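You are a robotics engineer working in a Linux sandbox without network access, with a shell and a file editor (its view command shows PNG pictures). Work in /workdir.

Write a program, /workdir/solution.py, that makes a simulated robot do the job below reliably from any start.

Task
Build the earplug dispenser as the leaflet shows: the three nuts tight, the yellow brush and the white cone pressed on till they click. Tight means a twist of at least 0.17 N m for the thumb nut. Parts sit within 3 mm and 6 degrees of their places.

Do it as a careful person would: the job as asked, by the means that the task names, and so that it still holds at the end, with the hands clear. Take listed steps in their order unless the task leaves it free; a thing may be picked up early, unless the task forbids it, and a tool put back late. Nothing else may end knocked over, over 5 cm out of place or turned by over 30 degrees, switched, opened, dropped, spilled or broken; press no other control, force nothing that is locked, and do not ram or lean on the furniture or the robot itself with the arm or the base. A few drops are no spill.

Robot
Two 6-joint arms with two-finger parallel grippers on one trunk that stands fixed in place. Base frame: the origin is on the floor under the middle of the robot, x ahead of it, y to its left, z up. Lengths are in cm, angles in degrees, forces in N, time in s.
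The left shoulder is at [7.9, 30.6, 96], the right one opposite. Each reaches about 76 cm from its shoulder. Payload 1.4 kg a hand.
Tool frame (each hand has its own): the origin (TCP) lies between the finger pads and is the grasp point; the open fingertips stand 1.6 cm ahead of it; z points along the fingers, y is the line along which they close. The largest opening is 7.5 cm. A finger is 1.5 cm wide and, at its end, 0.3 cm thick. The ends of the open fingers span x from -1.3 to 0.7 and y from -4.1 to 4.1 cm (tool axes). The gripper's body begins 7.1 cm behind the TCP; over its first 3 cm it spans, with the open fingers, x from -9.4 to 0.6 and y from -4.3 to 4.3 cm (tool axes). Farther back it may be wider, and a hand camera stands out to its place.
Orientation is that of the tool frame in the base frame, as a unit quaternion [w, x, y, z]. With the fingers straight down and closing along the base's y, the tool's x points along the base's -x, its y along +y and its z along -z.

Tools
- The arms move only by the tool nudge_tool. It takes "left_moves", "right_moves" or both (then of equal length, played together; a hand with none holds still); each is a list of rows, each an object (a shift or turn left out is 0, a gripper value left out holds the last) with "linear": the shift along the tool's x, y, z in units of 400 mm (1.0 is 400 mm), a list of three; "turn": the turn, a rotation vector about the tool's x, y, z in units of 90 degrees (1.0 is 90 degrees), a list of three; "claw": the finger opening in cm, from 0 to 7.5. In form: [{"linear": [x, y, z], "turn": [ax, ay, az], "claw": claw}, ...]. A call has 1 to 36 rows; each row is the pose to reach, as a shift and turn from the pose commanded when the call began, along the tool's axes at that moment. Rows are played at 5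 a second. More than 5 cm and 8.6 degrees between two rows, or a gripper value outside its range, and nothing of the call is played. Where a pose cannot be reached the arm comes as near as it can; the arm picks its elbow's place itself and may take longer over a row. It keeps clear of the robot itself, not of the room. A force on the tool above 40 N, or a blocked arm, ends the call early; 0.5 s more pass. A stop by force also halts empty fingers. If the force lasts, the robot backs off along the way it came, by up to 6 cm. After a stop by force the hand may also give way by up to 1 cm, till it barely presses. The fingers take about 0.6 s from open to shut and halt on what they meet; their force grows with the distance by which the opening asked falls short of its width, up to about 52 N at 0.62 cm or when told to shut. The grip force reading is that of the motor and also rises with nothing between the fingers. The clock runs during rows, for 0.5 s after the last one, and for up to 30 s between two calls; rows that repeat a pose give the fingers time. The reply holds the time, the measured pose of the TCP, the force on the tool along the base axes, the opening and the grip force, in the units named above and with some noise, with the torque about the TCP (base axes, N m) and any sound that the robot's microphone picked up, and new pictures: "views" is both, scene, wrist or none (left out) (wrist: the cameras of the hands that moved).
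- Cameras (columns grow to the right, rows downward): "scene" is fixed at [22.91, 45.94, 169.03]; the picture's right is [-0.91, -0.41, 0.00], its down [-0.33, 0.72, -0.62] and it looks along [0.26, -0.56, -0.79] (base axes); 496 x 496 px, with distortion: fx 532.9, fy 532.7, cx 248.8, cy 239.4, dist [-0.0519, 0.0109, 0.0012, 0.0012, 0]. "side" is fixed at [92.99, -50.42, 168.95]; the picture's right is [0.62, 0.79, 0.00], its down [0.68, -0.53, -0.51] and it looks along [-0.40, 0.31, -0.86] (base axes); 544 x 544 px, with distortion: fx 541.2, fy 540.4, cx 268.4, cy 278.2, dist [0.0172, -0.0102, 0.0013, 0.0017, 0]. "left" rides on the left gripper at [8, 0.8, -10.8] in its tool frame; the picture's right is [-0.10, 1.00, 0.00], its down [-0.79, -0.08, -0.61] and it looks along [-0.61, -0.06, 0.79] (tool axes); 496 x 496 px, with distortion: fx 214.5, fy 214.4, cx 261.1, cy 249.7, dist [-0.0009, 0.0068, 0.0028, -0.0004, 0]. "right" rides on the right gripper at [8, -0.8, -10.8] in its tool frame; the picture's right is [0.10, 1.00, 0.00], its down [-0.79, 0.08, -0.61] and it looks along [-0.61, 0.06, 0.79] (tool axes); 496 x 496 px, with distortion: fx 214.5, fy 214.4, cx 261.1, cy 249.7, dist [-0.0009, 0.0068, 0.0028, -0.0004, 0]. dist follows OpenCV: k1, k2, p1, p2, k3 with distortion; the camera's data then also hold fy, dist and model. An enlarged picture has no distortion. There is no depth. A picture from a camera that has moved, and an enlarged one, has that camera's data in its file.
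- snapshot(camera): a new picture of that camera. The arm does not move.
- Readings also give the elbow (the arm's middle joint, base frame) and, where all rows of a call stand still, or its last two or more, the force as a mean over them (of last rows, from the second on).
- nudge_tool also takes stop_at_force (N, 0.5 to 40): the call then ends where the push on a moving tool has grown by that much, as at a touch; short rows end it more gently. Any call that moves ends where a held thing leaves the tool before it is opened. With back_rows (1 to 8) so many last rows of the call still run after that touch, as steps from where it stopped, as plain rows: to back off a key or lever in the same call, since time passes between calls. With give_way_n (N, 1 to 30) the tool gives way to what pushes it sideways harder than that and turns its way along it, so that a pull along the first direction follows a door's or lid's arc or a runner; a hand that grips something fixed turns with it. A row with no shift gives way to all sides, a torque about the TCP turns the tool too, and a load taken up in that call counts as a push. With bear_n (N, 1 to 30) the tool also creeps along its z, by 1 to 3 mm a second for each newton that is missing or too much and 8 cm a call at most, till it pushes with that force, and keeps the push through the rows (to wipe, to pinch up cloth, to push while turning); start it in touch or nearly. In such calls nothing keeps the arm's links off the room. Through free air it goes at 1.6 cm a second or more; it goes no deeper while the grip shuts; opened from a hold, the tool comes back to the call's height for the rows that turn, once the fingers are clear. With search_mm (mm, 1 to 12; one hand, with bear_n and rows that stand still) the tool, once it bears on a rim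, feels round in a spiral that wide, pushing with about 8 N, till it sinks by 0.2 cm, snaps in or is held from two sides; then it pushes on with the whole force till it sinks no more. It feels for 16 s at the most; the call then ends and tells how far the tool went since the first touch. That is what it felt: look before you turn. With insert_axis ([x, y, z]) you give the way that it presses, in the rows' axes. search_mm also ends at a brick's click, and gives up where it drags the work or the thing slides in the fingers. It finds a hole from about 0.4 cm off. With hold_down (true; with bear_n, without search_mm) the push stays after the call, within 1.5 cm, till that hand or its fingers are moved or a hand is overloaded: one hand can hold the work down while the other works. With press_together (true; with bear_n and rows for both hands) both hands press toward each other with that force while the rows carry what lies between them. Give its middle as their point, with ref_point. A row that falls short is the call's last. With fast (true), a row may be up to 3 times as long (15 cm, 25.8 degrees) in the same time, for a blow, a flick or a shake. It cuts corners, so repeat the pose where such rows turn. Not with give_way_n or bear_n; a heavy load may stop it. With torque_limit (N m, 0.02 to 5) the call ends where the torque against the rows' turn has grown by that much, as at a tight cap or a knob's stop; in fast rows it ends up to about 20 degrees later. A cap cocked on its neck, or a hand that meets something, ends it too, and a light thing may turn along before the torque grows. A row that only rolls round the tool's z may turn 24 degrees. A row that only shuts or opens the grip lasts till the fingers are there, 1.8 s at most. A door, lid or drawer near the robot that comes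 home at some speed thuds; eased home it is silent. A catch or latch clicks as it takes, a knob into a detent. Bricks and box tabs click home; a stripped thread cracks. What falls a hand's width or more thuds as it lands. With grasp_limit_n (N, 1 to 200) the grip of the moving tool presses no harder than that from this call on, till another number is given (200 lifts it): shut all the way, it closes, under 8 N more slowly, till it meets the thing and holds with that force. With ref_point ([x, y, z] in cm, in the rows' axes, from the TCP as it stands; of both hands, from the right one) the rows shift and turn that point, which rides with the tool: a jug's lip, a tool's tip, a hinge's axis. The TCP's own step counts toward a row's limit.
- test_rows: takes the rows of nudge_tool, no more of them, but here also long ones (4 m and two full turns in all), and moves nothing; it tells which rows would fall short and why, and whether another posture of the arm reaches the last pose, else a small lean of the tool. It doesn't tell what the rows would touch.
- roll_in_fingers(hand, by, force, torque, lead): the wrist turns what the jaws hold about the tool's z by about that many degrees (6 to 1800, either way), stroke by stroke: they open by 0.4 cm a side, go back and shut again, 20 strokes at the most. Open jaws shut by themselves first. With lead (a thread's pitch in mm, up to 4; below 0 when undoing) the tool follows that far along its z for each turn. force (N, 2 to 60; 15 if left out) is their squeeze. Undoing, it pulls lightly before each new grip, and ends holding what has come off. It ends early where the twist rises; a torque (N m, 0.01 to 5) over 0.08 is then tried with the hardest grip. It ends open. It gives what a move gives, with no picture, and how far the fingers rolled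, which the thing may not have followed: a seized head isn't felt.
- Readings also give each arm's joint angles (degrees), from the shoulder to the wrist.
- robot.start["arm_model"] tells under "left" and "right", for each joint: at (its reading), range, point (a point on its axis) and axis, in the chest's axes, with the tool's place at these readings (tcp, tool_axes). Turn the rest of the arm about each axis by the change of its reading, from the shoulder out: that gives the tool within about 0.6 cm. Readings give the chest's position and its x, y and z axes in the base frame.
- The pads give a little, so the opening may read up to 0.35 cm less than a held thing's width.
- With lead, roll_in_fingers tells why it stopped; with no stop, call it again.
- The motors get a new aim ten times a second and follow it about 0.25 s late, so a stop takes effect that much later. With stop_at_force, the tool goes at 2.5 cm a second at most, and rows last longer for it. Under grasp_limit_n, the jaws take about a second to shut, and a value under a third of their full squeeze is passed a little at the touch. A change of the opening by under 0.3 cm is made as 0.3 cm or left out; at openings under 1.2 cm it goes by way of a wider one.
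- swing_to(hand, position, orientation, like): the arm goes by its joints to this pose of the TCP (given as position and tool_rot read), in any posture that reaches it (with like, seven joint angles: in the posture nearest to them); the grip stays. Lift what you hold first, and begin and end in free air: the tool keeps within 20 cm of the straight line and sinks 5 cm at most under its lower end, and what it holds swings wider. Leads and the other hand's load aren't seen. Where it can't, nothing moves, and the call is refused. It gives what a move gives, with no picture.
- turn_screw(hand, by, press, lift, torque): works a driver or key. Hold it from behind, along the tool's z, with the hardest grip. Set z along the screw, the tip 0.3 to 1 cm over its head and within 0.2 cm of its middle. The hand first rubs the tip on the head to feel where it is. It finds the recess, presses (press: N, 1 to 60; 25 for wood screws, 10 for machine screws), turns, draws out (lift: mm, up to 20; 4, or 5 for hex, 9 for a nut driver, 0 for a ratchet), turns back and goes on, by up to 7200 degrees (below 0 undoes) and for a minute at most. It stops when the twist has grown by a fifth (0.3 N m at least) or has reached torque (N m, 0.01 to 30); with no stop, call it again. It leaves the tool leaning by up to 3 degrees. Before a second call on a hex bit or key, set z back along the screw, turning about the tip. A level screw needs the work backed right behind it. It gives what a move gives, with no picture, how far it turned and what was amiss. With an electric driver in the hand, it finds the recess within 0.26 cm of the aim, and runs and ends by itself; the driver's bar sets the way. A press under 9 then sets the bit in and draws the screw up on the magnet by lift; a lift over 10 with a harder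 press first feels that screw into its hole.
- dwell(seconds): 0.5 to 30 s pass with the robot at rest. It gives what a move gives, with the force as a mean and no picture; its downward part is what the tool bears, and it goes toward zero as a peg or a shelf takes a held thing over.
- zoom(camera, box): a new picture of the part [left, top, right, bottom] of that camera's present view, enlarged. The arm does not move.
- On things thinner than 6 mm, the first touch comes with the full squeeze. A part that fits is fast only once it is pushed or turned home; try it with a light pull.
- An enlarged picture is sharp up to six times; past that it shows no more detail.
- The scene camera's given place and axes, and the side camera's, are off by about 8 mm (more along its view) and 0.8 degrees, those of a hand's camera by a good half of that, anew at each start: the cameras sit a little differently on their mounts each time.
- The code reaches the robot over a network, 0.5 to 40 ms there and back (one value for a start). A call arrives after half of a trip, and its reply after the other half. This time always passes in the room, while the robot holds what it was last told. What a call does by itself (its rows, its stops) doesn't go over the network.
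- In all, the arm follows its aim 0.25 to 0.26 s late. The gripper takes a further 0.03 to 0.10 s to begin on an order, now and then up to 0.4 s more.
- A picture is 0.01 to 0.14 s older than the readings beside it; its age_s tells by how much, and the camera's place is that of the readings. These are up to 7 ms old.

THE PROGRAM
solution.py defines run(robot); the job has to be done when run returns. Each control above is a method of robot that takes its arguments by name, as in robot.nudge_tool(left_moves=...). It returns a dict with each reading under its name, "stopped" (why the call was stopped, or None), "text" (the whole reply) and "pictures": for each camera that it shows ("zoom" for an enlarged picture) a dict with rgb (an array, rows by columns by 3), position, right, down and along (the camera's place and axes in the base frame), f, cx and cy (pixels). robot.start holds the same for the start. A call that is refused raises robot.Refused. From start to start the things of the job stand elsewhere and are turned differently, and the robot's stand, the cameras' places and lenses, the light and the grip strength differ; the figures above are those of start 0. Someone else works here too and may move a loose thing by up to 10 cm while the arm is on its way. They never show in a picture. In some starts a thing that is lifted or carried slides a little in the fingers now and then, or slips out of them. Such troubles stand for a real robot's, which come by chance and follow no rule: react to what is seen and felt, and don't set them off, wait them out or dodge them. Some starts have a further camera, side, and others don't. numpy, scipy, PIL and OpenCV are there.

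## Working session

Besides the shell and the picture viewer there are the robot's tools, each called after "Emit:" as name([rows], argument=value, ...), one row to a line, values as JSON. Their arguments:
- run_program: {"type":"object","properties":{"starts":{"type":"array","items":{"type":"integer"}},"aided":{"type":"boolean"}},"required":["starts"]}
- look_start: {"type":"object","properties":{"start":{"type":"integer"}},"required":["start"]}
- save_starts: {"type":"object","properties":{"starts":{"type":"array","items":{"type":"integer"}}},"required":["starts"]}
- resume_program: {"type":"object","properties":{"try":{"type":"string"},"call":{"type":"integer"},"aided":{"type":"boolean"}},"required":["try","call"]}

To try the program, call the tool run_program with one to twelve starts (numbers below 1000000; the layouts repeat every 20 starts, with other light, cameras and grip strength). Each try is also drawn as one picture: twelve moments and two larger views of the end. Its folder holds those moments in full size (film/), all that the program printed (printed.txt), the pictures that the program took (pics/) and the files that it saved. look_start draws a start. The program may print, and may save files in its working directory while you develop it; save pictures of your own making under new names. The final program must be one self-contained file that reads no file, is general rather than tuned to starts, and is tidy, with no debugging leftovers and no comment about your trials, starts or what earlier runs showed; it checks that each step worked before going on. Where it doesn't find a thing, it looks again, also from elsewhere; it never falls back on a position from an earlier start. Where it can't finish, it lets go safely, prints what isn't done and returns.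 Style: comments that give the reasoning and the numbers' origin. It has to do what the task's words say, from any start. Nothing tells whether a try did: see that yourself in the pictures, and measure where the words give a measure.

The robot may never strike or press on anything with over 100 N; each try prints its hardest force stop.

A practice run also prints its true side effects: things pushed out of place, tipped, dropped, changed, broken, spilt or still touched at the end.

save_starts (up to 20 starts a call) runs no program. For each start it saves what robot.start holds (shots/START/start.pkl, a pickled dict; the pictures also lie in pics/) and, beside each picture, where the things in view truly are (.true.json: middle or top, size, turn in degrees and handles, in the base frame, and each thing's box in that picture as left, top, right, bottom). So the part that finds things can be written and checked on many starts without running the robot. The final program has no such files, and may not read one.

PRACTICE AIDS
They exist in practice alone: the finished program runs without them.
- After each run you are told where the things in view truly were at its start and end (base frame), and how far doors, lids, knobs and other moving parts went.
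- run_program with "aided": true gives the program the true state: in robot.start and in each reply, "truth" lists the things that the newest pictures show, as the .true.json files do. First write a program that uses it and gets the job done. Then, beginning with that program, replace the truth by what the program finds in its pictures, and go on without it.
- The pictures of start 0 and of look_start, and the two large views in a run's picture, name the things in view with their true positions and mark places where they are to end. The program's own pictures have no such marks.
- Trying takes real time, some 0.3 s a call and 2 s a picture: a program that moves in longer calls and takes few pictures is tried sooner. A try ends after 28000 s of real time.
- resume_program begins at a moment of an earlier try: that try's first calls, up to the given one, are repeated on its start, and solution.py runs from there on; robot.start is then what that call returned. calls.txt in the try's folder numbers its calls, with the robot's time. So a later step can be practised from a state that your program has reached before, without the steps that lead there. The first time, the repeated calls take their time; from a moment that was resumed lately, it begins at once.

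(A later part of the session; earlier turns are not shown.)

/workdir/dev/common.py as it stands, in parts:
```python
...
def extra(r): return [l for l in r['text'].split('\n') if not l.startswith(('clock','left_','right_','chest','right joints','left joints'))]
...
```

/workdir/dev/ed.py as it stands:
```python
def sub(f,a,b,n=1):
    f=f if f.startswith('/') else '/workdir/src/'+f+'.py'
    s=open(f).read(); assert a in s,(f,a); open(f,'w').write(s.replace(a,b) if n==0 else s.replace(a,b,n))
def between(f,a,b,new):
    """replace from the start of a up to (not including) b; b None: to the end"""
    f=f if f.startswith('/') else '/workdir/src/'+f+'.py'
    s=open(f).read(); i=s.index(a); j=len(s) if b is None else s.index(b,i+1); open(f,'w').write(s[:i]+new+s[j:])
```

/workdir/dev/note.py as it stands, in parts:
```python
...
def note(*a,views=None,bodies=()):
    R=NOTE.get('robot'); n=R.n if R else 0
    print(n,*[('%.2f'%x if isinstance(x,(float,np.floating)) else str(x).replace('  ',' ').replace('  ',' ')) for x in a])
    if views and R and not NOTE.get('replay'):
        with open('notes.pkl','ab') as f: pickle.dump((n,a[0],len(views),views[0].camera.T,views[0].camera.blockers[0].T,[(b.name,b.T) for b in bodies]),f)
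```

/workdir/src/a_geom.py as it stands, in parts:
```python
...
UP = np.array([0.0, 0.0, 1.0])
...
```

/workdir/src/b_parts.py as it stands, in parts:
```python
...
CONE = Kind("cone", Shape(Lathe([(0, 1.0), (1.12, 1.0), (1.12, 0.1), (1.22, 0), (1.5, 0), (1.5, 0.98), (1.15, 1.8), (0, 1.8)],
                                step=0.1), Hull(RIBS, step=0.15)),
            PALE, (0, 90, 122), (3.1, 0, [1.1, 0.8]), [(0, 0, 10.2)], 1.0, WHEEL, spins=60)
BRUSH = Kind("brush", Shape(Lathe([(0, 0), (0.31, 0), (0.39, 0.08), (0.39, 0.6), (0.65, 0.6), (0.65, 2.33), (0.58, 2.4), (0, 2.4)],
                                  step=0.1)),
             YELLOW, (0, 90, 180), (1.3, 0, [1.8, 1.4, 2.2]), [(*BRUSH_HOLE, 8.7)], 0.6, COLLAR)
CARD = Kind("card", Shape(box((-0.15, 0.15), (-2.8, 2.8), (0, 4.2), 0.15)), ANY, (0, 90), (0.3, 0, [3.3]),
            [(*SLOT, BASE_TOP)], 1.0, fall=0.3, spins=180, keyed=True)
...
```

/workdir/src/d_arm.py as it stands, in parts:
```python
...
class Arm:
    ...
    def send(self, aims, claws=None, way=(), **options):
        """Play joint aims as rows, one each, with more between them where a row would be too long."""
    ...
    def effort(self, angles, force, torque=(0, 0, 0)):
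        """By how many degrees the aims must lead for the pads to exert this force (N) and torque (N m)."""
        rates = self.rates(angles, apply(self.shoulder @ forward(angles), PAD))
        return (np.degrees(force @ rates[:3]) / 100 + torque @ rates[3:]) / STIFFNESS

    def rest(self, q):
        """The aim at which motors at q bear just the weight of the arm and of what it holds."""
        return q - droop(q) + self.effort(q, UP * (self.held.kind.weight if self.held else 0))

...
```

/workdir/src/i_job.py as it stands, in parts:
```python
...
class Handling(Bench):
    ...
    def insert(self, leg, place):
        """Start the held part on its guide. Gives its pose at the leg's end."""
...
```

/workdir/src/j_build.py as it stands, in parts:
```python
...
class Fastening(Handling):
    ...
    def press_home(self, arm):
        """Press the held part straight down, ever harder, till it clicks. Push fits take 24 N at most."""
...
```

```bash
cd /workdir && cat src/i_job.py src/j_build.py
```

```text
# ---------------------------------------------------------------- taking and placing

def turned(spread, R):
    """A pose's covariance, given along the axes R, along the world's."""
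    both = np.kron(np.eye(2), R)
    return both @ spread @ both.T


def unspun(spread, part):
    """A covariance without the turn about a round part's own axis, which no picture shows."""
    if part.kind.spins:
        return spread
    axis = np.r_[0, 0, 0, part.T[:3, 2]]
    return inv(inv(spread) + 100 * np.outer(axis, axis))


def extent(part, margin=0.0):
    points = apply(part.T, part.kind.corners)
    return points + margin * unit(points - part.middle)


class Handling(Bench):
    """Moving one part at a time."""

    def refit(self, part, views, shift=0.4, turn=6):
        """Find a part anew near where it is thought to lie. Gives the share of its edges that showed."""
        pairs = list(product(views, [part]))
        spread = doubt((shift, shift, shift / 3), min(turn, 2.5 * turn / part.kind.size))
        share = locate(pairs, Free([part], unspun(spread, part), pose(part.middle)), self.bodies)
        # On level ground it can only lie in a few ways, which settles its height and tilt.
        corners, axis = extent(part), part.T[:3, 2]
        floor = ground(corners)
        rests = [*part.kind.rests, 180 * part.kind.flips]
        rest = min(rests, key=lambda tilt: abs(tilt - angle(axis, UP)))
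        if np.ptp(floor) == 0 and abs(corners[:, 2].min() - floor[0]) < 0.3 and abs(rest - angle(axis, UP)) < 8 and rest % 90 == 0:
            R = swing(axis, rot(rest * unit(np.cross(UP, axis))) @ UP) @ part.T[:3, :3]
            part.T = pose(part.middle - R @ part.kind.middle, R)
            part.T = raised(part.T, floor[0] - extent(part)[:, 2].min())
            spread = doubt((0.1, 0.1, 0.05), (0.2, 0.2, 2))
            share = fit(pairs, Free([part], unspun(spread, part), pose(part.middle)), self.bodies)
        note("refit", part.name, share, part.T[:3, 3], angle(part.T[:3, 2], UP), views=views, bodies=self.bodies)
        return share

    def look_at_held(self, arm, spots, drift=0.0):
        """Measure how the held part sits in the fingers."""
        part = arm.held
        views = self.look(arm, spots, drift=drift)
        pairs, results = list(product(views, [part])), []
        # The jaws centre it and set it square; along them it may have slid or swung, now and then a long way.
        for grip, slid, price in ((arm.taken, 0.12, 0), (arm.grip, 0.5, 0.05)):
            part.T = arm.hand @ grip
            spread = turned(doubt((slid, 0.05, slid), (1.5, 25 * slid, 1.5)), arm.hand[:3, :3])
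            share = locate(pairs, Free([part], unspun(spread, part), pose(apply(arm.hand, PAD))), self.bodies, tries=2)
            results.append((share - price, part.T))
        share, part.T = max(results, key=lambda result: result[0])
        # Only its size in the picture tells how far off a part is, which is vague for a small one.
        sight = unit(part.middle - views[0].camera.T[:3, 3])
        farther = sight @ (part.middle - apply(arm.hand @ arm.taken, part.kind.middle))
        part.T = moved(part.T, -sight * np.clip(farther, -0.3, 0.3) * max(1 - (part.kind.size / 2.6) ** 2, 0))
        arm.grip = inv(arm.hand) @ part.T
        note("held", part.name, results[0][0], results[1][0], farther, apply(arm.grip, part.kind.middle) - apply(arm.taken, part.kind.middle), difference(arm.grip, arm.taken)[3:], views=views, bodies=self.bodies)
        return views

    def gap(self, hand, part):
        """How much wider than a part the jaws have room to open there."""
        relief = self.relief(part)
        return next((gap for gap, margin, _ in ROOMS if relief.fits(hand[None], part.kind.width, gap, margin)[0]), ROOMS[-1][0])

    def inspect(self, arm, part, opening=None):
        """Look at a part from above and near by, and find it anew. Gives the share of its edges that showed."""
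        hands = np.array([self.viewpoint(arm, part.middle, distance, steep, skew, 12)
                          for distance, steep, skew in product((19, 23, 28), (35, 45, 55), (0, -25, 25))])
        free = self.relief().depth(hands, np.r_[finger_points(0, 7.5), BODY_POINTS]) < -2
        eyes, points = (hands @ arm.seat)[:, :3, 3], extent(part)
        hidden = [sum(body.hides(points + 0.2 * UP, eye).mean() for body in self.bodies if body is not part) for eye in eyes]
        cost = strain(arm, hands) + np.arange(len(hands)) / 15 + 5 * np.array(hidden) + 20 * ~free
        self.travel(arm, hands[cost.argmin()], opening)
        return self.refit(part, self.look(arm, [extent(part, 1.2)])[1:], 0.5, 8)

    def take(self, leg):
        """Pick up the leg's part. Gives the leg as it is after a close look."""
        arm, part, kind = leg.arm, leg.part, leg.part.kind
        hand, wide = np.eye(4), min(kind.width + 3, 7.4)
        for near in range(3):
            if near:
                hand = leg.start @ leg.grasp
                above = max(extent(part)[:, 2].max() - apply(hand, PAD)[2], 0) + 1.3
                self.travel(arm, raised(hand, above + 2.5), wide)
                share = self.refit(part, self.look(arm, [extent(part, 0.7)])[1:], 0.15, 3)
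            else:
                share = self.inspect(arm, part, wide)
            if share < 0.35:
                raise Trouble(f"the {kind.name} is not where it was seen")
            leg = Leg(arm, part, picks(arm, part, self.relief(part)), leg.ahead)
            if np.isinf(leg.cost):
                raise Trouble(f"the {kind.name} can't be reached")
            change = difference(leg.start @ leg.grasp, hand)
            if norm(change[:3]) < 1.5 and norm(change[3:]) < 12:
                break
        hand = leg.start @ leg.grasp
        opening = kind.width + self.gap(hand, part)
        slack = np.diag(1 / np.array([0.13, 0.13, 0.13, 2.5, 2.5, 3]))
        arm.line(raised(hand, above), claw=opening)
        arm.settle(raised(hand, above), PAD, slack / (1 + opening - kind.width))
        arm.line(hand, 0.6)
        arm.settle(hand, PAD, slack, 6)
        arm.claw(0, 6, grasp_limit_n=kind.squeeze)
        note("took", kind.name, arm.side, arm.opening, arm.reply[arm.side + "_grip_force"], difference(arm.hand, hand))
        if not kind.width - 0.6 < arm.opening < kind.width + 0.4:
            raise Trouble(f"the fingers missed the {kind.name}")
        # The jaws have drawn the part to their middle and set it square.
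        axis = leg.start[:3, 2] * np.sign(leg.start[:3, 2] @ part.T[:3, 2])
        R = swing(part.T[:3, 2], axis) @ part.T[:3, :3]
        part.T = pose(apply(leg.start, kind.middle) - R @ kind.middle, R)
        leg.goal = leg.goal @ inv(leg.start) @ part.T
        miss = difference(inv(arm.hand) @ hand, np.eye(4)) * (1, 0, 1, 0, 1, 0)
        arm.held = part
        arm.grip = arm.taken = pose(miss[:3], rot(miss[3:])) @ inv(hand) @ part.T
        arm.line(raised(arm.hand, 2.5), 0.8)
        return leg

    def align(self, arm, goal, point, height):
        """Bring the held part to where the shoulder alone, lowering it by this height, takes it to a goal."""
        hand = goal @ inv(arm.grip)
        sink = arm.rates(arm.solve(hand)[0], point)[:3, 1]
        hand = moved(hand, sink * height / sink[2])
        weights = np.diag(1 / np.array([0.05, 0.05, 0.25, 1.5, 1.5, 0.5 if arm.held.kind.spins == 360 else 3]))
        weights[:2, 2] = -sink[:2] / sink[2] * weights[0, 0]
        if norm(difference(hand, arm.hand)[:3]) > 0.5:
            arm.line(hand, 0.6)
        return arm.settle(hand, apply(arm.grip @ inv(goal), point), weights)

    def engage(self, arm, mouth, tip, depth):
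        """Lower the held part till its tip (a point of its own frame) is that deep in the mouth of its guide.

        Where it meets the rim, the wrist bears down lightly and sways sideways while the sinking shoulder
        slides it forward, so it combs the rim for the hole."""
        shoulder, sway = np.eye(6)[[1, 4]]
        for push in range(7):
            miss = apply(arm.held.T, tip) - mouth
            note("sink", miss, arm.reply[arm.side + "_ft_force"])
            if miss[2] < -depth or norm(miss[:2]) > 0.5:
                break
            rates = arm.rates(arm.angles, mouth)[:3]
            if miss[2] > 0.08 and push < 3:
                arm.follow([arm.angles - shoulder * (miss[2] + 0.35) / rates[2, 1]])
                continue
            centre = arm.rest(arm.q) + arm.effort(arm.q, -1.5 * UP) * (0, 0.5, 0, 1, 1, 1)
            centre += shoulder * friction(arm.q) - sway * (rates[:2, 4] @ miss[:2]) / (rates[:, 4] @ rates[:, 4])
            swings = np.repeat([1, -1, 0.85, -0.7, 0.5], 2) * (1.5 + 0.2 * push)
            arm.send([centre + sway * a - shoulder * 0.025 * k / rates[2, 1] for k, a in enumerate([*swings, 0])])
        return (apply(arm.held.T, tip) - mouth)[2] < -depth

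    def insert(self, leg, place):
        """Start the held part on its guide. Gives its pose at the leg's end."""
        arm, part, kind = leg.arm, leg.part, leg.part.kind
        end = inv(self.base.T) @ leg.goal
        start = raised(end, place[2] + kind.entry - apply(end, kind.corners)[:, 2].min())
        tip = apply(inv(start), place + UP * kind.entry)
        guide = next((body for body in self.built[1:] if body.kind is kind.guide), None)
        spots = [np.r_[apply(raised(start, 1), kind.corners), [place + UP * (kind.entry - 1)]]]
        if kind.spins == 360:
            spots = [rod + np.r_[np.eye(3), -np.eye(3)] * 2 for rod in np.array(on_rods(ROD_TOP + 0.5))]

        def frame():
            """The base's frame after a new look, shifted by the play of the part that guides."""
            views = self.look_at_held(arm, [apply(self.base.T, points) for points in spots], 0.04)
            if not guide:
                return self.base.T
            middle = apply(self.base.T, guide.kind.places[0] + guide.kind.middle)
            guide.T = moved(guide.T, middle - guide.middle)
            fit(list(product(views, [guide])), Free([guide], doubt((0.05, 0.05, 0.02), 0.2)), self.bodies)
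            return moved(self.base.T, guide.middle - middle)

        self.travel(arm, raised(self.base.T @ start, 1.5) @ inv(arm.grip))
        T = frame() @ start
        self.align(arm, T, apply(T, tip), 0.5)
        forth = unit((T[:3, 3] - apply(arm.hand, (0, 0, -20))) * (1, 1, 0))
        for short in (0.03, 0.2, -0.1, 0.35, 0.1):
            T = frame() @ start
            mouth = apply(T, tip)
            self.align(arm, moved(T, -short * forth), mouth - short * forth, 0.5)
            depth = min(0.7 * kind.entry, 0.42)
            if self.engage(arm, mouth, tip, depth):
                T = frame()
                miss = apply(part.T, tip) - apply(T @ start, tip)
                note("engaged", miss)
                if norm(miss[:2]) < 0.55 and miss[2] < 0.1 - depth:
                    return moved(T @ end, miss * (0.7, 0.7, 0))
            arm.line(raised(arm.hand, mouth[2] + 0.6 - apply(part.T, tip)[2]), 0.6)
        raise Trouble(f"the {kind.name} would not go in")

    def lower(self, arm, goal):
        """Slide the held part down to a goal."""
        for push in range(3):
            height = (arm.held.middle - apply(goal, arm.held.kind.middle))[2]
            note("down", height, difference(arm.held.T, goal), arm.reply[arm.side + "_ft_force"])
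            if height < 0.15:
                return
            arm.line(raised(goal, -0.1 - 0.15 * push) @ inv(arm.grip), 0.8)

    def set_down(self, leg):
        """Stand the held part on the board."""
        arm, goal = leg.arm, leg.goal
        self.travel(arm, raised(goal, 1.5) @ inv(arm.grip))
        self.look_at_held(arm, [extent(leg.part, 0.7)])
        hand = goal @ inv(arm.grip)
        arm.line(raised(hand, 0.5), 0.6)
        arm.settle(raised(hand, 0.5), PAD, np.diag(1 / np.array([0.4, 0.4, 0.2, 1, 1, 5])), 3)
        self.lower(arm, raised(goal, -0.1))

    def let_go(self, arm):
        part = arm.held
        arm.held = None
        arm.send([arm.rest(arm.q)] * 4, [None] + [part.kind.width + self.gap(arm.hand, part)] * 3)
        arm.line(raised(arm.hand, max(extent(part)[:, 2].max() - apply(arm.hand, PAD)[2], 0) + 3), 0.8)


# ---------------------------------------------------------------- fastening

TIGHT = 0.33  # N m: about twice what the task asks, since the reading is good to some hundredths only
SEATED = np.diag(1 / np.array([0.3, 0.3, 0.25, 3, 3, 8]))  # how well the open fingers must stand round a nut


class Fastening(Handling):
    """Screwing nuts down and pressing clips home."""

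    def nut_height(self, arm, nut, sweep):
        """Look at a nut on its rod. Gives its height above its seat."""
        seat = inv(self.base.T) @ nut.T
        self.travel(arm, raised(self.base.T @ sweep[len(sweep) // 2], seat[2, 3] - NUT_SEAT + 2), 4.4)
        views = self.look(arm, [extent(nut, 1)], drift=0.2)
        seen = Part(NUT, nut.T)
        share = locate([(views[1], seen)], Free([seen], doubt((0.04, 0.04, 0.2), 0.5)),
                       [body for body in self.bodies if body is not nut], tries=2)
        note("nut", share, seen.T[2, 3], difference(self.base.T, np.eye(4)), views=views, bodies=[seen])
        if share < 0.3:
            raise Trouble("a nut is not on its rod")
        nut.T[2, 3] = seen.T[2, 3]
        return max(nut.T[2, 3] - NUT_SEAT, 0)

    def turns(self, arm, nut, degrees):
        """Joint angles that centre the jaws on a nut and carry them round it, clockwise, by each of these angles."""
        hand, axis = arm.hand, pose(nut.middle)
        hand = moved(hand, hand[:3, 1] * (hand[:3, 1] @ (nut.middle - hand[:3, 3])))
        return arm.solve(np.array([axis @ pose(R=rot(-UP * a)) @ inv(axis) @ hand for a in degrees]))[0]

    def tighten(self, arm, nut, span, idle):
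        """One stroke in small steps with the hardest grip. Tells whether the nut is tight.

        A seated nut takes about 0.015 N m more for each degree. idle is what the torque reads as a free nut turns."""
        arm.claw(0, 1, grasp_limit_n=200)
        done, twists = 0, [0, 0, 0]
        path = self.turns(arm, nut, range(span + 1))
        while done < span and abs(arm.opening - NUT.width) < 0.4:
            step = min(15 if twists[-1] < 0.06 else 8 if twists[-1] < 0.17 else 4, span - done)
            way, aims = arm.lead(path[done + step:done:-4][::-1])
            twists.append(arm.send(aims, None, way)[arm.side + "_wrist_torque"][2] - idle)
            done += step
            if twists[-1] > TIGHT and twists[-2] > TIGHT - 0.1:
                break
        note("tighten", done, np.array(twists[3:]), arm.opening)
        arm.send([arm.rest(arm.q)])
        return min(twists[-2:]) > TIGHT - 0.1

    def screw_down(self, nut):
        """Run a nut down its thread with light strokes, which slip where it seats, and tighten it."""
        seat = moved(nut.T, UP * (NUT_SEAT - nut.T[2, 3]))
        relief = self.relief(nut)
        arm, (worth, sweep) = max(((arm, widest_sweep(arm, seat, relief)) for arm in self.arms), key=lambda way: way[1][0])
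        sweep, span = inv(self.base.T) @ sweep, 5 * (len(sweep) - 1)
        readings, snug, unseen = [0.08], False, np.inf
        for _ in range(int(2 * 360 * THREAD / PITCH / span)):
            back = sweep[::-1]
            if unseen > 6:
                height, unseen, back = self.nut_height(arm, nut, sweep), 0, sweep[len(sweep) // 2::-1]
            # On the way back the fingertips stay beside the nut's head, but over the collar's wall.
            first = raised(self.base.T @ sweep[0], height)
            path = arm.solve(np.r_[raised(self.base.T @ back, max(height, 0.6)), [first]])[0]
            way, aims = arm.lead(paced(np.r_[[arm.angles], path], 4.1))
            arm.send([arm.aim] + aims + [aims[-1]] * 2 + [arm.rest(way[-1])],
                     [max(arm.opening, 3.1)] * 3 + [4] * (len(aims) - 3) + [3.3] * 4, way[:-4], grasp_limit_n=200)
            unseen += 1
            if arm.settle(first, PAD, SEATED, 3) > 2.2:
                unseen = np.inf
            elif snug or height < 0.01:
                if self.tighten(arm, nut, span, np.median(readings)):
                    arm.claw(3.1, 1)
                    if self.nut_height(arm, nut, sweep) > 0.2:
                        raise Trouble("a nut jams above its seat")
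                    nut.T[2, 3] = NUT_SEAT
                    return
                snug = False
            else:
                count = span // 8 + 1
                way, aims = arm.lead(self.turns(arm, nut, span * np.r_[np.arange(0.5, count), count] / count))
                reply = arm.send([arm.aim] + aims, NUT.width - 0.2, way)
                readings.append(reply[arm.side + "_wrist_torque"][2])
                note("stroke", height, arm.opening, reply[arm.side + "_grip_force"], readings[-1])
                snug = height < 0.12 and readings[-1] > np.median(readings) + 0.055
                if reply[arm.side + "_grip_force"] > 4:
                    height = max(height - PITCH * span / 360, 0)
                    nut.T[2, 3] = NUT_SEAT + height
                else:
                    unseen = np.inf
            if unseen > 6:
                arm.claw(3.1, 1)
        raise Trouble("a nut does not get tight")

    def press_home(self, arm):
        """Press the held part straight down, ever harder, till it clicks. Push fits take 24 N at most."""
        clicked = False
        for force in (10, 16, 22, 28, 33):
            aim = arm.rest(arm.q) + arm.effort(arm.q, -force * UP)
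            reply = arm.send(np.linspace(arm.aim, aim, 4)[[1, 2, 3, 3]])
            note("press", force, arm.held.T[:3, 3], reply[arm.side + "_ft_force"], extra(reply))
            clicked = "click" in reply["text"]
            if clicked or reply["stopped"]:
                break
        arm.send(np.linspace(arm.aim, arm.rest(arm.q), 5)[1:])
        return clicked

    def confirm(self, arm, part, place):
        """Check by a look that a part which was let go sits at its place, and count it as built."""
        kind = part.kind
        spin = rotvec(self.base.T[:3, :3].T @ part.T[:3, :3])[2]
        R = self.base.T[:3, :3] @ rot(UP * (kind.spins * round(spin / kind.spins) if kind.keyed else spin))
        home = part.T = pose(apply(self.base.T, place), R)
        views = self.look(arm, [extent(part, 0.7)], marks=self.built)
        free = Free([part], unspun(doubt((0.1, 0.1, 0.2 + kind.fall / 2), 2.5 / kind.size), part), pose(part.middle))
        share = locate(list(product(views, [part])), free, self.bodies, tries=3)
        miss = part.middle - apply(home, kind.middle)
        note("confirm", kind.name, share, miss, difference(part.T, home)[3:], views=views, bodies=self.bodies)
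        if share < 0.3 or norm(miss[:2]) > 0.45 or miss[2] > (0.4 if kind is NUT else 0.2):
            raise Trouble(f"the {kind.name} does not sit at its place")
        part.T = home
        self.loose.remove(part)
        self.built.append(part)

    def carry(self, leg, place):
        """Do one leg. Tells whether its part is now at its place."""
        leg = self.take(leg)
        arm, part = leg.arm, leg.part
        if not leg.last:
            self.set_down(leg)
            self.let_go(arm)
            part.T = leg.goal
            return False
        goal = self.insert(leg, place)
        if part.kind in (BRUSH, CONE):
            self.press_home(arm)
        else:
            self.lower(arm, goal)
        self.let_go(arm)
        self.confirm(arm, part, place)
        return True
```

```bash
cd /workdir && for f in build common ed m_try2 m_press m_try1 note rec load show mklay t_plan t_hunt util m_survey; do echo "#### $f"; cat dev/$f.py; done
```

```text
#### build
"""build.py [main.py] : src/*.py (+ dev recorder + main) -> solution.py"""
import glob,sys
s=''.join(open(f).read() for f in sorted(glob.glob('/workdir/src/*.py')))
if len(sys.argv)>1:
    s+='\n\n'+open('/workdir/dev/note.py').read()+open('/workdir/dev/rec.py').read()
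    for m in sys.argv[1:]: s+='\n\n'+open(m).read()
open('/workdir/solution.py','w').write(s); compile(s,'solution.py','exec'); print(len(s.splitlines()),'lines')
#### common
KN={k.name:k for k in KINDS}
def layout(robot):
    LAY=pickle.load(open('/workdir/dev/lay.pkl','rb')); st=lambda s:{3:(0,-5),15:(0,-5),16:(0,-5),6:(-15,-15),9:(-15,-15),18:(-15,-15)}.get(s,(0,0))
    C=np.array([t['centre'] for t in robot.start['truth']])
    s=min(LAY,key=lambda s:np.sort([norm(C-apply(T,KN[n].middle)-(61+st(s)[0],-12+st(s)[1],75.1),axis=1).min() for n,T in LAY[s]])[:9].sum())
    note('layout',s); return s,[Part(KN[n],T) for n,T in LAY[s]]
def begin(robot,sides=('right','left')):
    B=Bench(robot); s,P=layout(robot); B.loose=B.laid+P; B.layout=s
    for A in B.arms:
        if A.side in sides:
            B.seat_camera(A)
            for t,skew in SURVEY[A.side]:
                B.travel(A,B.viewpoint(A,np.array([*t,0.]),40,32,skew,20),.3); B.look(A,tiles=[(40,0,240),(230,0,240)],marks=B.fixed+B.built+B.laid)
    return B
def save(B):
    """checkpoint for resume_program, keyed by the robot's clock"""
    import os
    d={'arms':[{k:v for k,v in vars(A).items() if k not in('robot','held','reply','lens')}|{'held':B.loose.index(A.held) if A.held else None,'lens':{**A.lens,'rgb':[0]*496},'reply':{**A.reply,'pictures':None}} for A in B.arms],
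       'loose':[(p.name,p.T) for p in B.loose],'built':[(p.name,p.T) for p in B.built]}
    os.makedirs('ck',exist_ok=True); pickle.dump(d,open('ck_%d.pkl'%NOTE['robot'].n,'wb')); note('SAVED')
def restore(robot,f,cls):
    d=pickle.load(open(f,'rb')); B=cls.__new__(cls); B.robot=robot
    B.fixed=[Body(n,sh,np.eye(4)) for n,sh in(("board", BOARD), ("holders", HOLDERS), ("pegs", PEGS))]
    B.base=Body('base',BASE,dict(d['built']).get('base',np.eye(4)))
    B.loose=[Part(KN[n],T) for n,T in d['loose']]; B.built=[B.base]+[Part(KN[n],T) for n,T in d['built'] if n!='base']; B.arms=[]; B.laid=[]
    for a in d['arms']:
        A=Arm.__new__(Arm); vars(A).update(a); A.robot=robot; A.held=None if a['held'] is None else B.loose[a['held']]; B.arms.append(A)
    return B
def extra(r): return [l for l in r['text'].split('\n') if not l.startswith(('clock','left_','right_','chest','right joints','left joints'))]
def snap(B):
    for b in B.built[1:]:
        pl=min(b.kind.places,key=lambda p:norm(b.middle-p)); R=swing(b.T[:3,2],UP*np.sign(b.T[2,2]))@b.T[:3,:3]; b.T=pose(pl+b.kind.middle-R@b.kind.middle,R)
def steps(B,kinds,screw=True):
    for k in kinds:
        for pl in k.places:
            pl=np.array(pl,float)
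            for i in range(4):
                L=plan(B,[p for p in B.loose if p.kind is k],pl); note('LEG',k.name,L.arm.side,L.cost,L.last,max(a.reply['clock'] for a in B.arms))
                if B.carry(L,pl): break
            if k is NUT and screw: B.screw_down(L.part)
            save(B)
#### ed
def sub(f,a,b,n=1):
    f=f if f.startswith('/') else '/workdir/src/'+f+'.py'
    s=open(f).read(); assert a in s,(f,a); open(f,'w').write(s.replace(a,b) if n==0 else s.replace(a,b,n))
def between(f,a,b,new):
    """replace from the start of a up to (not including) b; b None: to the end"""
    f=f if f.startswith('/') else '/workdir/src/'+f+'.py'
    s=open(f).read(); i=s.index(a); j=len(s) if b is None else s.index(b,i+1); open(f,'w').write(s[:i]+new+s[j:])
#### m_try2
def main(robot):
    B=restore(robot,'/workdir/runs/017_start8/ck_443.pkl',Fastening); snap(B)
    for k in KINDS[8:]:
        try: steps(B,[k])
        except Trouble as e:
            note('TROUBLE',e)
            if any(A.held for A in B.arms): raise
#### m_press
def main(robot):
    B=begin(robot,('right',)); A=B.arms[0]
    def touch(p,tilt):
        R=attitude(15,tilt); H=pose(np.array(p)-R@(0,0,1.6),R); B.travel(A,raised(H,1.5),1.0); A.line(raised(H,-.1),.5)
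    def show(tag,r,aim):
        note(tag,r['right_ft_force'],'dq',aim-A.q,'dx %.1f'%norm(difference(forward(aim),forward(A.q))[:3]),A.hand[:3,3],r['clock'],extra(r))
    def ramp(tag,forces,**o):
        for f in forces:
            aim=A.rest(A.q)+A.effort(A.q,-f*UP); r=A.send(np.linspace(A.aim,aim,4)[[1,2,3,3]],**o); show(f'{tag} {f}',r,aim)
            if r['stopped']: break
        A.send(np.linspace(A.aim,A.rest(A.q),5)[1:]); A.synchronise()
    touch((-6,-3,.8),12); ramp('steep',(6,10,13,16,19,22,26,30))
    P=(2,0,.8)
    touch(P,42); ramp('flat',(6,10,12,14,16,19,22))
    touch(P,42); ramp('give',(6,12,16,20,25),give_way_n=30)
    touch(P,42)
    for f in(16,22,28):
        a0=A.rest(A.q)+A.effort(A.q,-4*UP); aim=A.rest(A.q)+A.effort(A.q,-f*UP); r=A.send(np.linspace(a0,aim,4)[[0,1,2,3,3,2,1,0]]); show(f'pulse {f}',r,aim)
    touch(P,42)
    for f in(10,16,22,26):
        aim=A.rest(A.q)+A.effort(A.q,-f*UP); r=A.send(np.linspace(A.aim,aim,4)[[1,2,3,3,3,3]],bear_n=f,insert_axis=(-forward(A.aim)[2,:3]).tolist()); show(f'bear {f}',r,aim)
    A.synchronise(); A.line(raised(A.hand,3))
#### m_try1
def main(robot):
    B=begin(robot); B.__class__=Handling; save(B)
    for k in KINDS[:7]:
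        for pl in k.places:
            for i in range(3):
                L=plan(B,[p for p in B.loose if p.kind is k],pose(pl)); note('LEG',k.name,L.arm.side,L.cost,L.last,B.arms[0].reply['clock'])
                L=B.take(L); B.put(L,pose(pl)); B.let_go(L.arm); p=L.part
                p.T=raised(L.goal,(pl[2] if L.last else 0)-apply(L.goal,k.corners)[:,2].min()); T=p.T
                V=B.look(L.arm,[extent(p,.7)]); B.refit(p,V[1:],.15,2); note('END',difference(p.T,T))
                if L.last: break
            B.loose.remove(p); B.built.append(p); save(B)
#### note
NOTE={'n':0,'shots':[]}
def note(*a,views=None,bodies=()):
    R=NOTE.get('robot'); n=R.n if R else 0
    print(n,*[('%.2f'%x if isinstance(x,(float,np.floating)) else str(x).replace('  ',' ').replace('  ',' ')) for x in a])
    if views and R and not NOTE.get('replay'):
        with open('notes.pkl','ab') as f: pickle.dump((n,a[0],len(views),views[0].camera.T,views[0].camera.blockers[0].T,[(b.name,b.T) for b in bodies]),f)
#### rec
import pickle, sys, time, traceback
np.set_printoptions(precision=2, suppress=True, linewidth=200)
class Recorder:
    def __init__(s, robot):
        s.robot, s.f, s.n = robot, open('rec.pkl', 'wb'), 0
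        s.start, s.Refused = robot.start, robot.Refused
        s.real = {}
        s.put('start', {}, robot.start)
    def put(s, name, kw, r):
        r = dict(r)
        r['pictures'] = {k: {**p, 'rgb': cv2.imencode('.png', p['rgb'])[1]} for k, p in (r.get('pictures') or {}).items()}
        pickle.dump((name, kw, r), s.f); s.f.flush()
    def __getattr__(s, name):
        def call(**kw):
            t = time.time(); r = getattr(s.robot, name)(**kw); s.n += 1
            e = s.real.setdefault(name, [0, 0]); e[0] += 1; e[1] += time.time() - t
            s.put(name, kw, {**r, 'real': time.time() - t}); return r
        return call
def run(robot):
    out = sys.stdout; sys.stdout = open('log.txt', 'w', buffering=1); t = time.time(); R = Recorder(robot); msg = ''; NOTE['robot'] = R
    try: msg = main(R) or ''
    except Exception: msg = traceback.format_exc()[-600:]; traceback.print_exc(file=sys.stdout)
    sys.stdout = out
    print(msg, 'real %.0f' % (time.time() - t), {k: (v[0], round(v[1])) for k, v in R.real.items()})
#### load
import os; os.environ["OMP_NUM_THREADS"]=os.environ["OPENBLAS_NUM_THREADS"]="1"
import glob,sys,pickle,time
sys.path.insert(0,'/workdir/dev')
from util import *
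for _f in sorted(glob.glob('/workdir/src/*.py')):
    exec(compile(open(_f).read(),_f,'exec'))
exec(open('/workdir/dev/note.py').read())
np.set_printoptions(precision=2,suppress=True,linewidth=200)
def bright(a,g=.7): return (255*(a/255.)**g).astype('uint8')
def overlay(view,bodies,others=(),up=1,crop=None):
    im=bright(view.rgb)
    if up!=1: im=cv2.resize(im,None,fx=up,fy=up,interpolation=cv2.INTER_CUBIC)
    for b in bodies:
        P,px,n,d=drawn(view,b.T,seen_edges(view.camera.T[:3,3],b,list(bodies)+list(others)))
        if not len(P): continue
        o,c=edge_offsets(view,px,n,2)
        for p,g in zip(px,(c>0)&(abs(o)<1.2)):
            u,v=np.round((p+.5)*up-.5).astype(int); im[v,u]=(0,255,0) if g else (255,0,0)
    return im
def records(d):
    out=[]
    with open(d+'/rec.pkl','rb') as f:
        while True:
            try: out.append(pickle.load(f))
            except Exception: return out
def decode(r):
    r=dict(r); r['pictures']={k:{**p,'rgb':cv2.imdecode(p['rgb'],1)} for k,p in r['pictures'].items()}; return r
class EndOfRecord(Exception): pass
class Replay:
    class Refused(Exception): pass
    def __init__(s,d,stop=None): s.R=records(d); s.start=decode(s.R[0][2]); s.n=0; s.stop=stop
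    def __getattr__(s,name):
        def call(**kw):
            s.n+=1
            if s.n>=len(s.R) or s.n==s.stop: raise EndOfRecord('end')
            if s.R[s.n][0]!=name: raise EndOfRecord(f'call {s.n}: {name} but recorded {s.R[s.n][0]}')
            return decode(s.R[s.n][2])
        return call
#### show
"""show.py run tag first last [step] : overlays of noted views -> /tmp/a.png ; joints(run,a,b,side)"""
from load import *
from close1 import notes
SH={k.name:k.shape for k in KINDS}|{'board':BOARD,'base':BASE,'holders':HOLDERS,'pegs':PEGS}
def rd(r): return glob.glob('/workdir/runs/'+r.replace('/','_start'))[0]
def joints(run,a,b,side='right'):
    A=Arm.__new__(Arm); A.side=side; q0=None
    for i,(n,k,r) in enumerate(records(rd(run))):
        if a<=i<=b and n!='zoom':
            q=A.motor_angles(r); print(i,n[:5],len(k.get(side+'_moves',[])),q if q0 is None else q-q0,r[side+'_position'],r[side+'_ft_force'],r[side+'_gripper_width'],r['stopped'] or ''); q0=q
def noted(run,tags,a,b):
    d=rd(run); R=records(d); out=[]
    for n,tag,k,T,H,B in notes(d):
        if a<=n<=b and tag in tags.split(','):
            side=R[n][1]['camera']; w=[r[side+'_gripper_width'] for _,_,r in R[:n] if side+'_gripper_width' in r][-1]
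            cam=Camera(T,[Body('f',fingers(w),H),Body('p',PALM,H)])
            out.append((n,[View(decode(R[i][2])['pictures']['zoom'],cam) for i in range(n-k+1,n+1)],[Body(m,SH[m],t) for m,t in B]))
    return out
if __name__=='__main__':
    a=sys.argv
    if a[2] in('right','left'): joints(a[1],int(a[3]),int(a[4]),a[2])
    else:
        N=noted(a[1],a[2],int(a[3]),int(a[4]))[::int(a[5]) if len(a)>5 else 1]; I=[(n,overlay(v,B,v.camera.blockers)) for n,V,B in N for v in V][:12]
        mont([i for n,i in I],'/tmp/a.png',min(len(I),3 if len(I)<7 else 4),labels=[n for n,i in I],size=496 if len(I)<7 else 400)
#### mklay
from sv3 import *
NAME={'hopper tube':'tube','hopper lid':'lid'}; K={k.name:k for k in KINDS}; L={}
def lying(k,c,az,tilt=90): R=swing(UP,attitude(az,180-tilt)[:,2]); return pose(c-R@k.middle,R)
for s in range(20):
    H=pickle.load(open(f'/tmp/hunt{s}.pkl','rb')); out=[]
    for (m,c),t in truth(s).items():
        k=K.get(NAME.get(m,m)); c=np.array(c)
        if k in(LONG,SHORT,NUT,TUBE,LID):
            if t['tilt']==0: out.append((k.name,pose(c-k.middle)))
            elif t['tilt']==90: out.append((k.name,lying(k,c,t['yaw']%180+90 if k is NUT else t['yaw'])))
            else: out.append((k.name,[T for sc,n,T in H if n==k.name and norm(apply(T,k.middle)-c)<.6][0]))
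    out.append((NUT.name,pose((-16.2,-23.5,0))))
    for k in(CONE,BRUSH): out+=[(n,T) for sc,n,T in H if n==k.name][:1]
    if s==8: out[-1]=('brush',pose((-16,-5,.2)))
    if s==1: out[-2]=('cone',pose((-17,-29,0))); out[-1]=('brush',lying(BRUSH,np.array([-21.5,-7,-.45]),90))
    print(s,len(out),[(n,T[:3,3].round(1),round(angle(T[:3,2],UP)),round(np.degrees(np.arctan2(T[1,2],T[0,2])))) for n,T in out[-2:]])
    L[s]=out
pickle.dump(L,open('lay.pkl','wb'))
#### t_plan
from load import *
import resource
def stand(s): return {3:(0,-5),15:(0,-5),16:(0,-5),6:(-15,-15),9:(-15,-15),18:(-15,-15)}.get(s%20,(0,0))
def origin(s): return np.array([61+stand(s)[0],-12+stand(s)[1],75.1])
K={k.name:k for k in KINDS}
class FA(Arm):
    def __init__(s,side,floor): s.side=side; s.guess=floor@pose(SHOULDERS[side]); s.state=FIRST_GUESS.copy(); s.held=None
def fake(s):
    B=Bench.__new__(Bench); B.fixed=[Body(n,sh,np.eye(4)) for n,sh in(("board", BOARD), ("base", BASE), ("holders", HOLDERS), ("pegs", PEGS))]
    B.built=[]; B.loose=[Part(k,pose(p)) for k,p in LAID.items()]+[Part(K[n],T) for n,T in pickle.load(open('/workdir/dev/lay.pkl','rb'))[s]]
    B.arms=[FA(x,pose(-origin(s))) for x in('right','left')]; return B
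def one(s):
    B=fake(s); o=f'{s}:'; t=time.time()
    for k in KINDS:
        o+=' |'+k.name[:2]
        for pl in k.places:
            o+=' '
            for i in range(4):
                L=plan(B,[p for p in B.loose if p.kind is k],pose(pl))
                if i==0: o+='%.1f'%L.cost
                o+=L.arm.side[0].upper()+'%.0f>%.0f'%(angle((L.start@L.grasp)[:3,2],-UP),angle((L.goal@L.grasp)[:3,2],-UP))
                L.part.T=L.goal
                if L.last or not np.isfinite(L.cost): break
            L.part.T=pose(pl); B.loose.remove(L.part); B.built.append(L.part)
    print(o,'%.0fs %dM'%(time.time()-t,resource.getrusage(0).ru_maxrss//1000),flush=True)
if __name__=='__main__':
    for s in sys.argv[1:]: one(int(s))
#### t_hunt
from sv3 import *
import resource
NAME={'hopper tube':'tube','hopper lid':'lid'}
def one(s):
    V=[stitched(v[1:]) for v in views(s)]; B=landmarks(); t=time.time(); K=[LONG,SHORT,NUT,CONE,BRUSH,TUBE,LID]
    F=find_parts([k for k in K for i in k.places],V,B); T=truth(s); o=f'{s} {time.time()-t:.0f}s {resource.getrusage(0).ru_maxrss//1000}M'
    for k in K:
        o+=' |'+k.name[:2]+k.name[-1]; n=len(k.places)
        for i,(sc,p) in enumerate([x for x in F if x[1].kind is k][:n+1]):
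            e=[norm(p.middle-c) for (m,c) in T if NAME.get(m,m)==k.name]; tl=angle(p.T[:3,2],UP)
            o+=(' (%.0f)'%(100*sc) if i==n else ' %.0f'%(100*sc)+('' if e and min(e)<.35 else '@%.0f,%.0f,t%.0f'%(*p.middle[:2],tl)))
    print(o,flush=True); pickle.dump([(sc,p.name,p.T) for sc,p in F],open(f'/tmp/hunt{s}.pkl','wb'))
if __name__=='__main__': one(int(sys.argv[1]))
#### util
from PIL import Image, ImageDraw
import numpy as np
def mont(ims,out,n,size=None,labels=None):
    ims=[Image.open(f).convert('RGB') if isinstance(f,str) else (Image.fromarray(f) if isinstance(f,np.ndarray) else f) for f in ims]
    if size: ims=[i.resize((size,int(size*i.height/i.width)),Image.LANCZOS) for i in ims]
    w=max(i.width for i in ims);h=max(i.height for i in ims)
    M=Image.new('RGB',(w*n,h*((len(ims)+n-1)//n)))
    d=ImageDraw.Draw(M)
    for k,i in enumerate(ims):
        M.paste(i,(k%n*w,k//n*h))
        if labels: d.text((k%n*w+3,k//n*h+3),str(labels[k]),fill=(255,255,0))
    M.save(out)
def plot(series,w=300,h=240,title=''):
    """series: list of (xs,ys,colour)"""
    import cv2
    im=np.full((h,w,3),255,'uint8'); X=np.concatenate([np.ravel(s[0]) for s in series]); Y=np.concatenate([np.ravel(s[1]) for s in series])
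    fx=lambda x:int(28+(w-34)*(x-X.min())/(np.ptp(X)+1e-9)); fy=lambda y:int(h-14-(h-22)*(y-Y.min())/(np.ptp(Y)+1e-9))
    def ticks(V):
        st=10**np.floor(np.log10(np.ptp(V)/3+1e-9)); st*=[k for k in(1,2,5,10) if np.ptp(V)/st/k<=9][0]; return np.arange(np.ceil(V.min()/st)*st,V.max(),st)
    for y in ticks(Y): cv2.line(im,(26,fy(y)),(w,fy(y)),(210,)*3); cv2.putText(im,'%.3g'%round(y,6),(0,fy(y)+3),0,.3,(0,0,0))
    for x in ticks(X): cv2.line(im,(fx(x),0),(fx(x),h-12),(225,)*3); cv2.putText(im,'%.3g'%round(x,6),(fx(x)-6,h-2),0,.3,(0,0,0))
    for xs,ys,c in series:
        c={'r':(230,0,0),'g':(0,160,0),'b':(0,0,255),'k':(0,0,0),'y':(230,190,0),'m':(200,0,200),'c':(0,180,200)}[c]
        for x,y in zip(np.ravel(xs),np.ravel(ys)): cv2.circle(im,(fx(x),fy(y)),2 if len(X)<600 else 1,c,-1)
    cv2.putText(im,title,(32,10),0,.35,(0,0,0)); return im
#### m_survey
def viewpoint(arm, target, distance, steep, skew=0, lead=22, roll=0):
    to = np.array(target, float) - arm.shoulder[:3, 3]
    az = np.degrees(np.arctan2(to[1], to[0])) + skew
    R = attitude(az, steep + lead - 37.6, roll)
    return pose(target - distance * attitude(az, steep)[:, 2] - R @ arm.seat[:3, 3], R)
def main(robot):
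    B=[Body('board',BOARD,np.eye(4)),Body('base',BASE,np.eye(4))]+[Body(n,SHAPES[n],pose((*p,0))) for n,p in LAID.items()]
    p=robot.start['pictures']['scene']; n=len(p['rgb'])
    p=robot.zoom(camera='scene',box=[0,0,n,n])['pictures']['zoom']
    sc,W=find_board([View(p,Camera('scene',camera_pose(p)))],B,75.1)
    arms={s:Arm(robot,s,inv(W)) for s in('left','right')}
    def park(A): A.follow(paced([A.angles,[30 if A.side=='left' else -30,-15,15,75,0,0]]))
    park(arms['left'])
    for side,targets in(('right',[((-10,10),-15),((-11,-12),15),((-11,-34),-10)]),('left',[((-10,12),15),((-11,32),-15)])):
        A=arms[side]
        def go(T,claw=None):
            th=A.solve(T)[0].clip(LOW,HIGH); r=A.follow(paced([A.angles,th]),claw); print(robot.n,side,th,'err',A.angles-th,r['stopped'])
        go(viewpoint(A,(-13,-22 if side=='right' else 22,0),28,22,0,0))
        for w in(7,4,0.8):
            A.send([A.aim]*3,[w]*3); robot.zoom(camera=side,box=[120,170,400,450])
        robot.zoom(camera=side,box=[211,195,311,295])
        for t,skew in targets:
            go(viewpoint(A,(*t,0),40,32,skew,20),0.3)
            robot.zoom(camera=side,box=[0,0,496,496]); k=176
            for i in range(2):
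                for j in range(3): robot.zoom(camera=side,box=[j*160,i*160,j*160+k,i*160+k])
        if side=='right': park(A)
```

```bash
cd /workdir && cat > /tmp/e.py <<'EOF'
import sys; sys.path.insert(0,'/workdir/dev')
from ed import *
between('j_build','    def press_home','    def confirm','''    def press_home(self, arm):
        """Press the held part straight down, each time harder, till it clicks. Push fits take 24 N at most.

        The pushes are short: the soft wrist trails them so far that a lasting one counts as a blocked arm."""
        for force in (9, 14, 20, 26, 31, 36):
            light, hard = [arm.rest(arm.q) + arm.effort(arm.q, -f * UP) for f in (3, force)]
            reply = arm.send(np.linspace(light, hard, 4)[[0, 1, 2, 3, 3, 2, 1, 0]])
            note("press", force, arm.held.T[:3, 3], reply[arm.side + "_ft_force"], extra(reply))
            if "click" in reply["text"] or reply["stopped"]:
                break
        arm.send([arm.rest(arm.q)])
        return "click" in reply["text"]

''')
sub('j_build','if part.kind in (BRUSH, CONE):\n            self.press','if part.kind in (BRUSH, CONE, CARD):\n            self.press')
sub('i_job','depth = min(0.7 * kind.entry, 0.42)','depth = 0.2 if kind is CARD else min(0.7 * kind.entry, 0.42)')
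EOF
python /tmp/e.py
python dev/build.py dev/common.py dev/main.py 2>/dev/null; cp dev/m_try2.py dev/main.py; python dev/build.py dev/common.py dev/main.py; cat dev/sv3.py dev/sv2.py dev/sv.py; grep -n "CARD\|card" runs/023_start8/log.txt | head -20
```

```text
1942 lines
from sv2 import *
SV=pickle.load(open('/workdir/dev/sv2.pkl','rb'))
def stand(s): return {3:(0,-5),15:(0,-5),16:(0,-5),6:(-15,-15),9:(-15,-15),18:(-15,-15)}.get(s%20,(0,0))
def origin(s): return np.array([61+stand(s)[0],-12+stand(s)[1],75.1])
def views(s):
    R=records(rundir(s)); out=[]
    for side,T,H,w,ix in SV[s][0]:
        cam=Camera(T,[Body('fingers',fingers(w),H),Body('palm',PALM,H)]); cam.side=side
        out.append([View(decode(R[i][2])['pictures']['zoom'],cam) for i in ix])
    return out
def truth(s):
    T={}
    for n,k,r in records(rundir(s)):
        for t in r.get('truth') or []:
            c=np.array(t['centre'])-origin(s)
            if not any(t['name']==a and norm(c-b)<.5 for (a,b) in T): T[t['name'],tuple(c)]=t
    return T
def ortho(VV,res=7):
    X=np.stack(np.meshgrid(np.arange(24,-26,-1/res),np.arange(52,-54,-1/res),0,indexing='ij'),-1)[:,:,0]; best=np.zeros(X.shape[:2]); im=np.zeros(X.shape,'uint8')
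    for V in VV:
        w=V[0].project(X)[0]; free=(w[...,1]<215)|(abs(w[...,0]-261)>80)
        for v in V[1:]:
            px,d=v.project(X); q=np.where(v.inside(px)&free,1/norm(X-v.camera.T[:3,3]-(8,0,0),axis=2),0); m=q>best; best[m]=q[m]; im[m]=sample(cv2.GaussianBlur(v.rgb,(0,0),1),px)[m]
    return im
if __name__=='__main__':
    for k in(0,1): mont([bright(ortho(views(s)),.85) for s in range(10*k,10*k+10)],f'/tmp/o{k}.png',2,labels=range(10*k,10*k+10))
    print([len(truth(s)) for s in range(20)]); print({k[0]:v for k,v in truth(0).items() if 'nut' in k[0] or 'cone' in k[0] or 'brush' in k[0]})
def crop(VV,X,size,k=0,n=240):
    X=np.array(X,float); L=[]
    for V in VV:
        c=[(min(px.min(),(496-px).min()),v) for v in V[1:] for px,d in[v.project(X)]]; m,v=max(c,key=lambda a:a[0])
        if m>5 and not any(b.hides(X[None],v.camera.T[:3,3])[0] for b in v.camera.blockers): L.append((v.project(X)[1],v))
    L.sort(key=lambda a:a[0]); v=L[min(k,len(L)-1)][1]; e=unit(X-v.camera.T[:3,3]); r=unit(np.cross(e,(1,0,1))); d=np.cross(e,r)
    g=np.linspace(-size/2,size/2,n); px=v.project(X+g[None,:,None]*r+g[:,None,None]*d)[0].astype('f4')
    return bright(cv2.remap(v.rgb,px[...,0],px[...,1],cv2.INTER_CUBIC))
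from sv import *
exec(open('/workdir/dev/m_survey.py').read().split('def main')[0])
def landmarks(): return [Body('board',BOARD,np.eye(4)),Body('base',BASE,np.eye(4)),Body('holders',HOLDERS,np.eye(4)),Body('pegs',PEGS,np.eye(4))]+[Part(k,pose(p)) for k,p in LAID.items()]
def survey(s):
    robot=Replay(rundir(s)); B=landmarks(); out=[]; log=''
    p=robot.zoom()['pictures']['zoom']; sc,W=find_board([View(p,Camera(camera_pose(p)))],B,75.1)
    arms={s:Arm(robot,s,inv(W)) for s in('left','right')}
    def park(A): A.follow(paced([A.angles,[30 if A.side=='left' else -30,-15,15,75,0,0]]))
    park(arms['left'])
    for side,n in(('right',3),('left',2)):
        A=arms[side]
        def go(): A.read(robot.nudge_tool())
        go(); V=[]
        for w in(7,4,0.8):
            go(); V.append(A.picture(Camera(A.seat,[Body('f',fingers(A.opening),np.eye(4)),Body('p',PALM,np.eye(4))]),0,0,0))
        robot.zoom()
        F=Free([v.camera for v in V],A.spread[SEAT,SEAT]); sh=locate([(v,v.camera.blockers[0]) for v in V],F,[],.6); A.learn(np.eye(36)[SEAT],F)
        log+=f' | F{sh:.2f} {abs(difference(A.seat,FT[s,side])).reshape(2,3).max(1)}'
        for k in range(n):
            go(); cam=A.camera(); V=[A.picture(cam,0,0,0) for i in range(7)]; H=A.camera_rates()
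            F=Free([cam]+cam.blockers,H@A.spread@H.T+doubt(.01,.02))
            sh=locate(list(product(V[:1],B)),F,B,.7); sh2,c=fit(list(product(V[1:],B)),F,B,(5,3,2,2)); A.learn(H,F); d=difference(F.T,F.start)
            log+=f' {sh:.2f}/{sh2:.2f}/{np.sqrt(d@F.stiffness@d):.1f}'
            out.append((side,cam.T,A.hand,A.opening,list(range(robot.n-6,robot.n+1))))
        if side=='right': go()
    print(s,log,flush=True); return out,{k:(A.state,A.spread,A.guess) for k,A in arms.items()}
FT=pickle.load(open('/workdir/dev/fing2.pkl','rb'))[1]
if __name__=='__main__':
    from multiprocessing import Pool
    with Pool(2) as p: pickle.dump(p.map(survey,range(20)),open('sv2.pkl','wb'))
from load import *
def rundir(s): return glob.glob(f'/workdir/runs/01[01]_start{s}')[0]
def fingerdata(s):
    R=records(rundir(s)); out={}
    for side in('right','left'):
        A=Arm.__new__(Arm); A.side=side; st=R[0][2]
        M=inv(pose(SHOULDERS[side])@forward(A.motor_angles(st)))@camera_pose(st['pictures'][side]); L=[]
        for n,k,r in R:
            if side+'_gripper_width' in r: w=r[side+'_gripper_width']
            if n=='zoom' and k['camera']==side and len(L)<4: L.append((w,decode(r)['pictures']['zoom']))
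        out[side]=(M,L)
    return out
74:104 LEG card left 2.47 True 850.20
76:108 refit card 0.54 [-15.73 5.17 0. ] 0.06
78:111 refit card 0.76 [-16.03 5.35 -0.05] 0.13
81:119 took card left 0.20 53.40 [-0.04 0.03 -0.08 -0.28 0.36 0.4 ]
83:123 held card 0.68 0.62 0.06 [-0.11 -0.02 0. ] [ 0.15 -0.08 0.21]
86:132 held card 0.63 0.58 0.08 [-0.12 -0.02 0.02] [ 0.14 -0.2 0.15]
96:145 held card 0.62 0.58 0.06 [-0.11 -0.02 0.01] [ 0.15 -0.1 0.17]
106:165 held card 0.63 0.58 0.06 [-0.12 -0.02 -0. ] [ 0.16 -0.34 0.2 ]
116:186 held card 0.63 0.58 0.06 [-0.12 -0.02 0. ] [0.14 0.04 0.33]
121:200 held card 0.67 0.62 0.06 [-0.1 -0.02 0. ] [0.14 0.35 0.21]
130:219 TROUBLE the card would not go in
145:<run_path>.Trouble: the card would not go in
```

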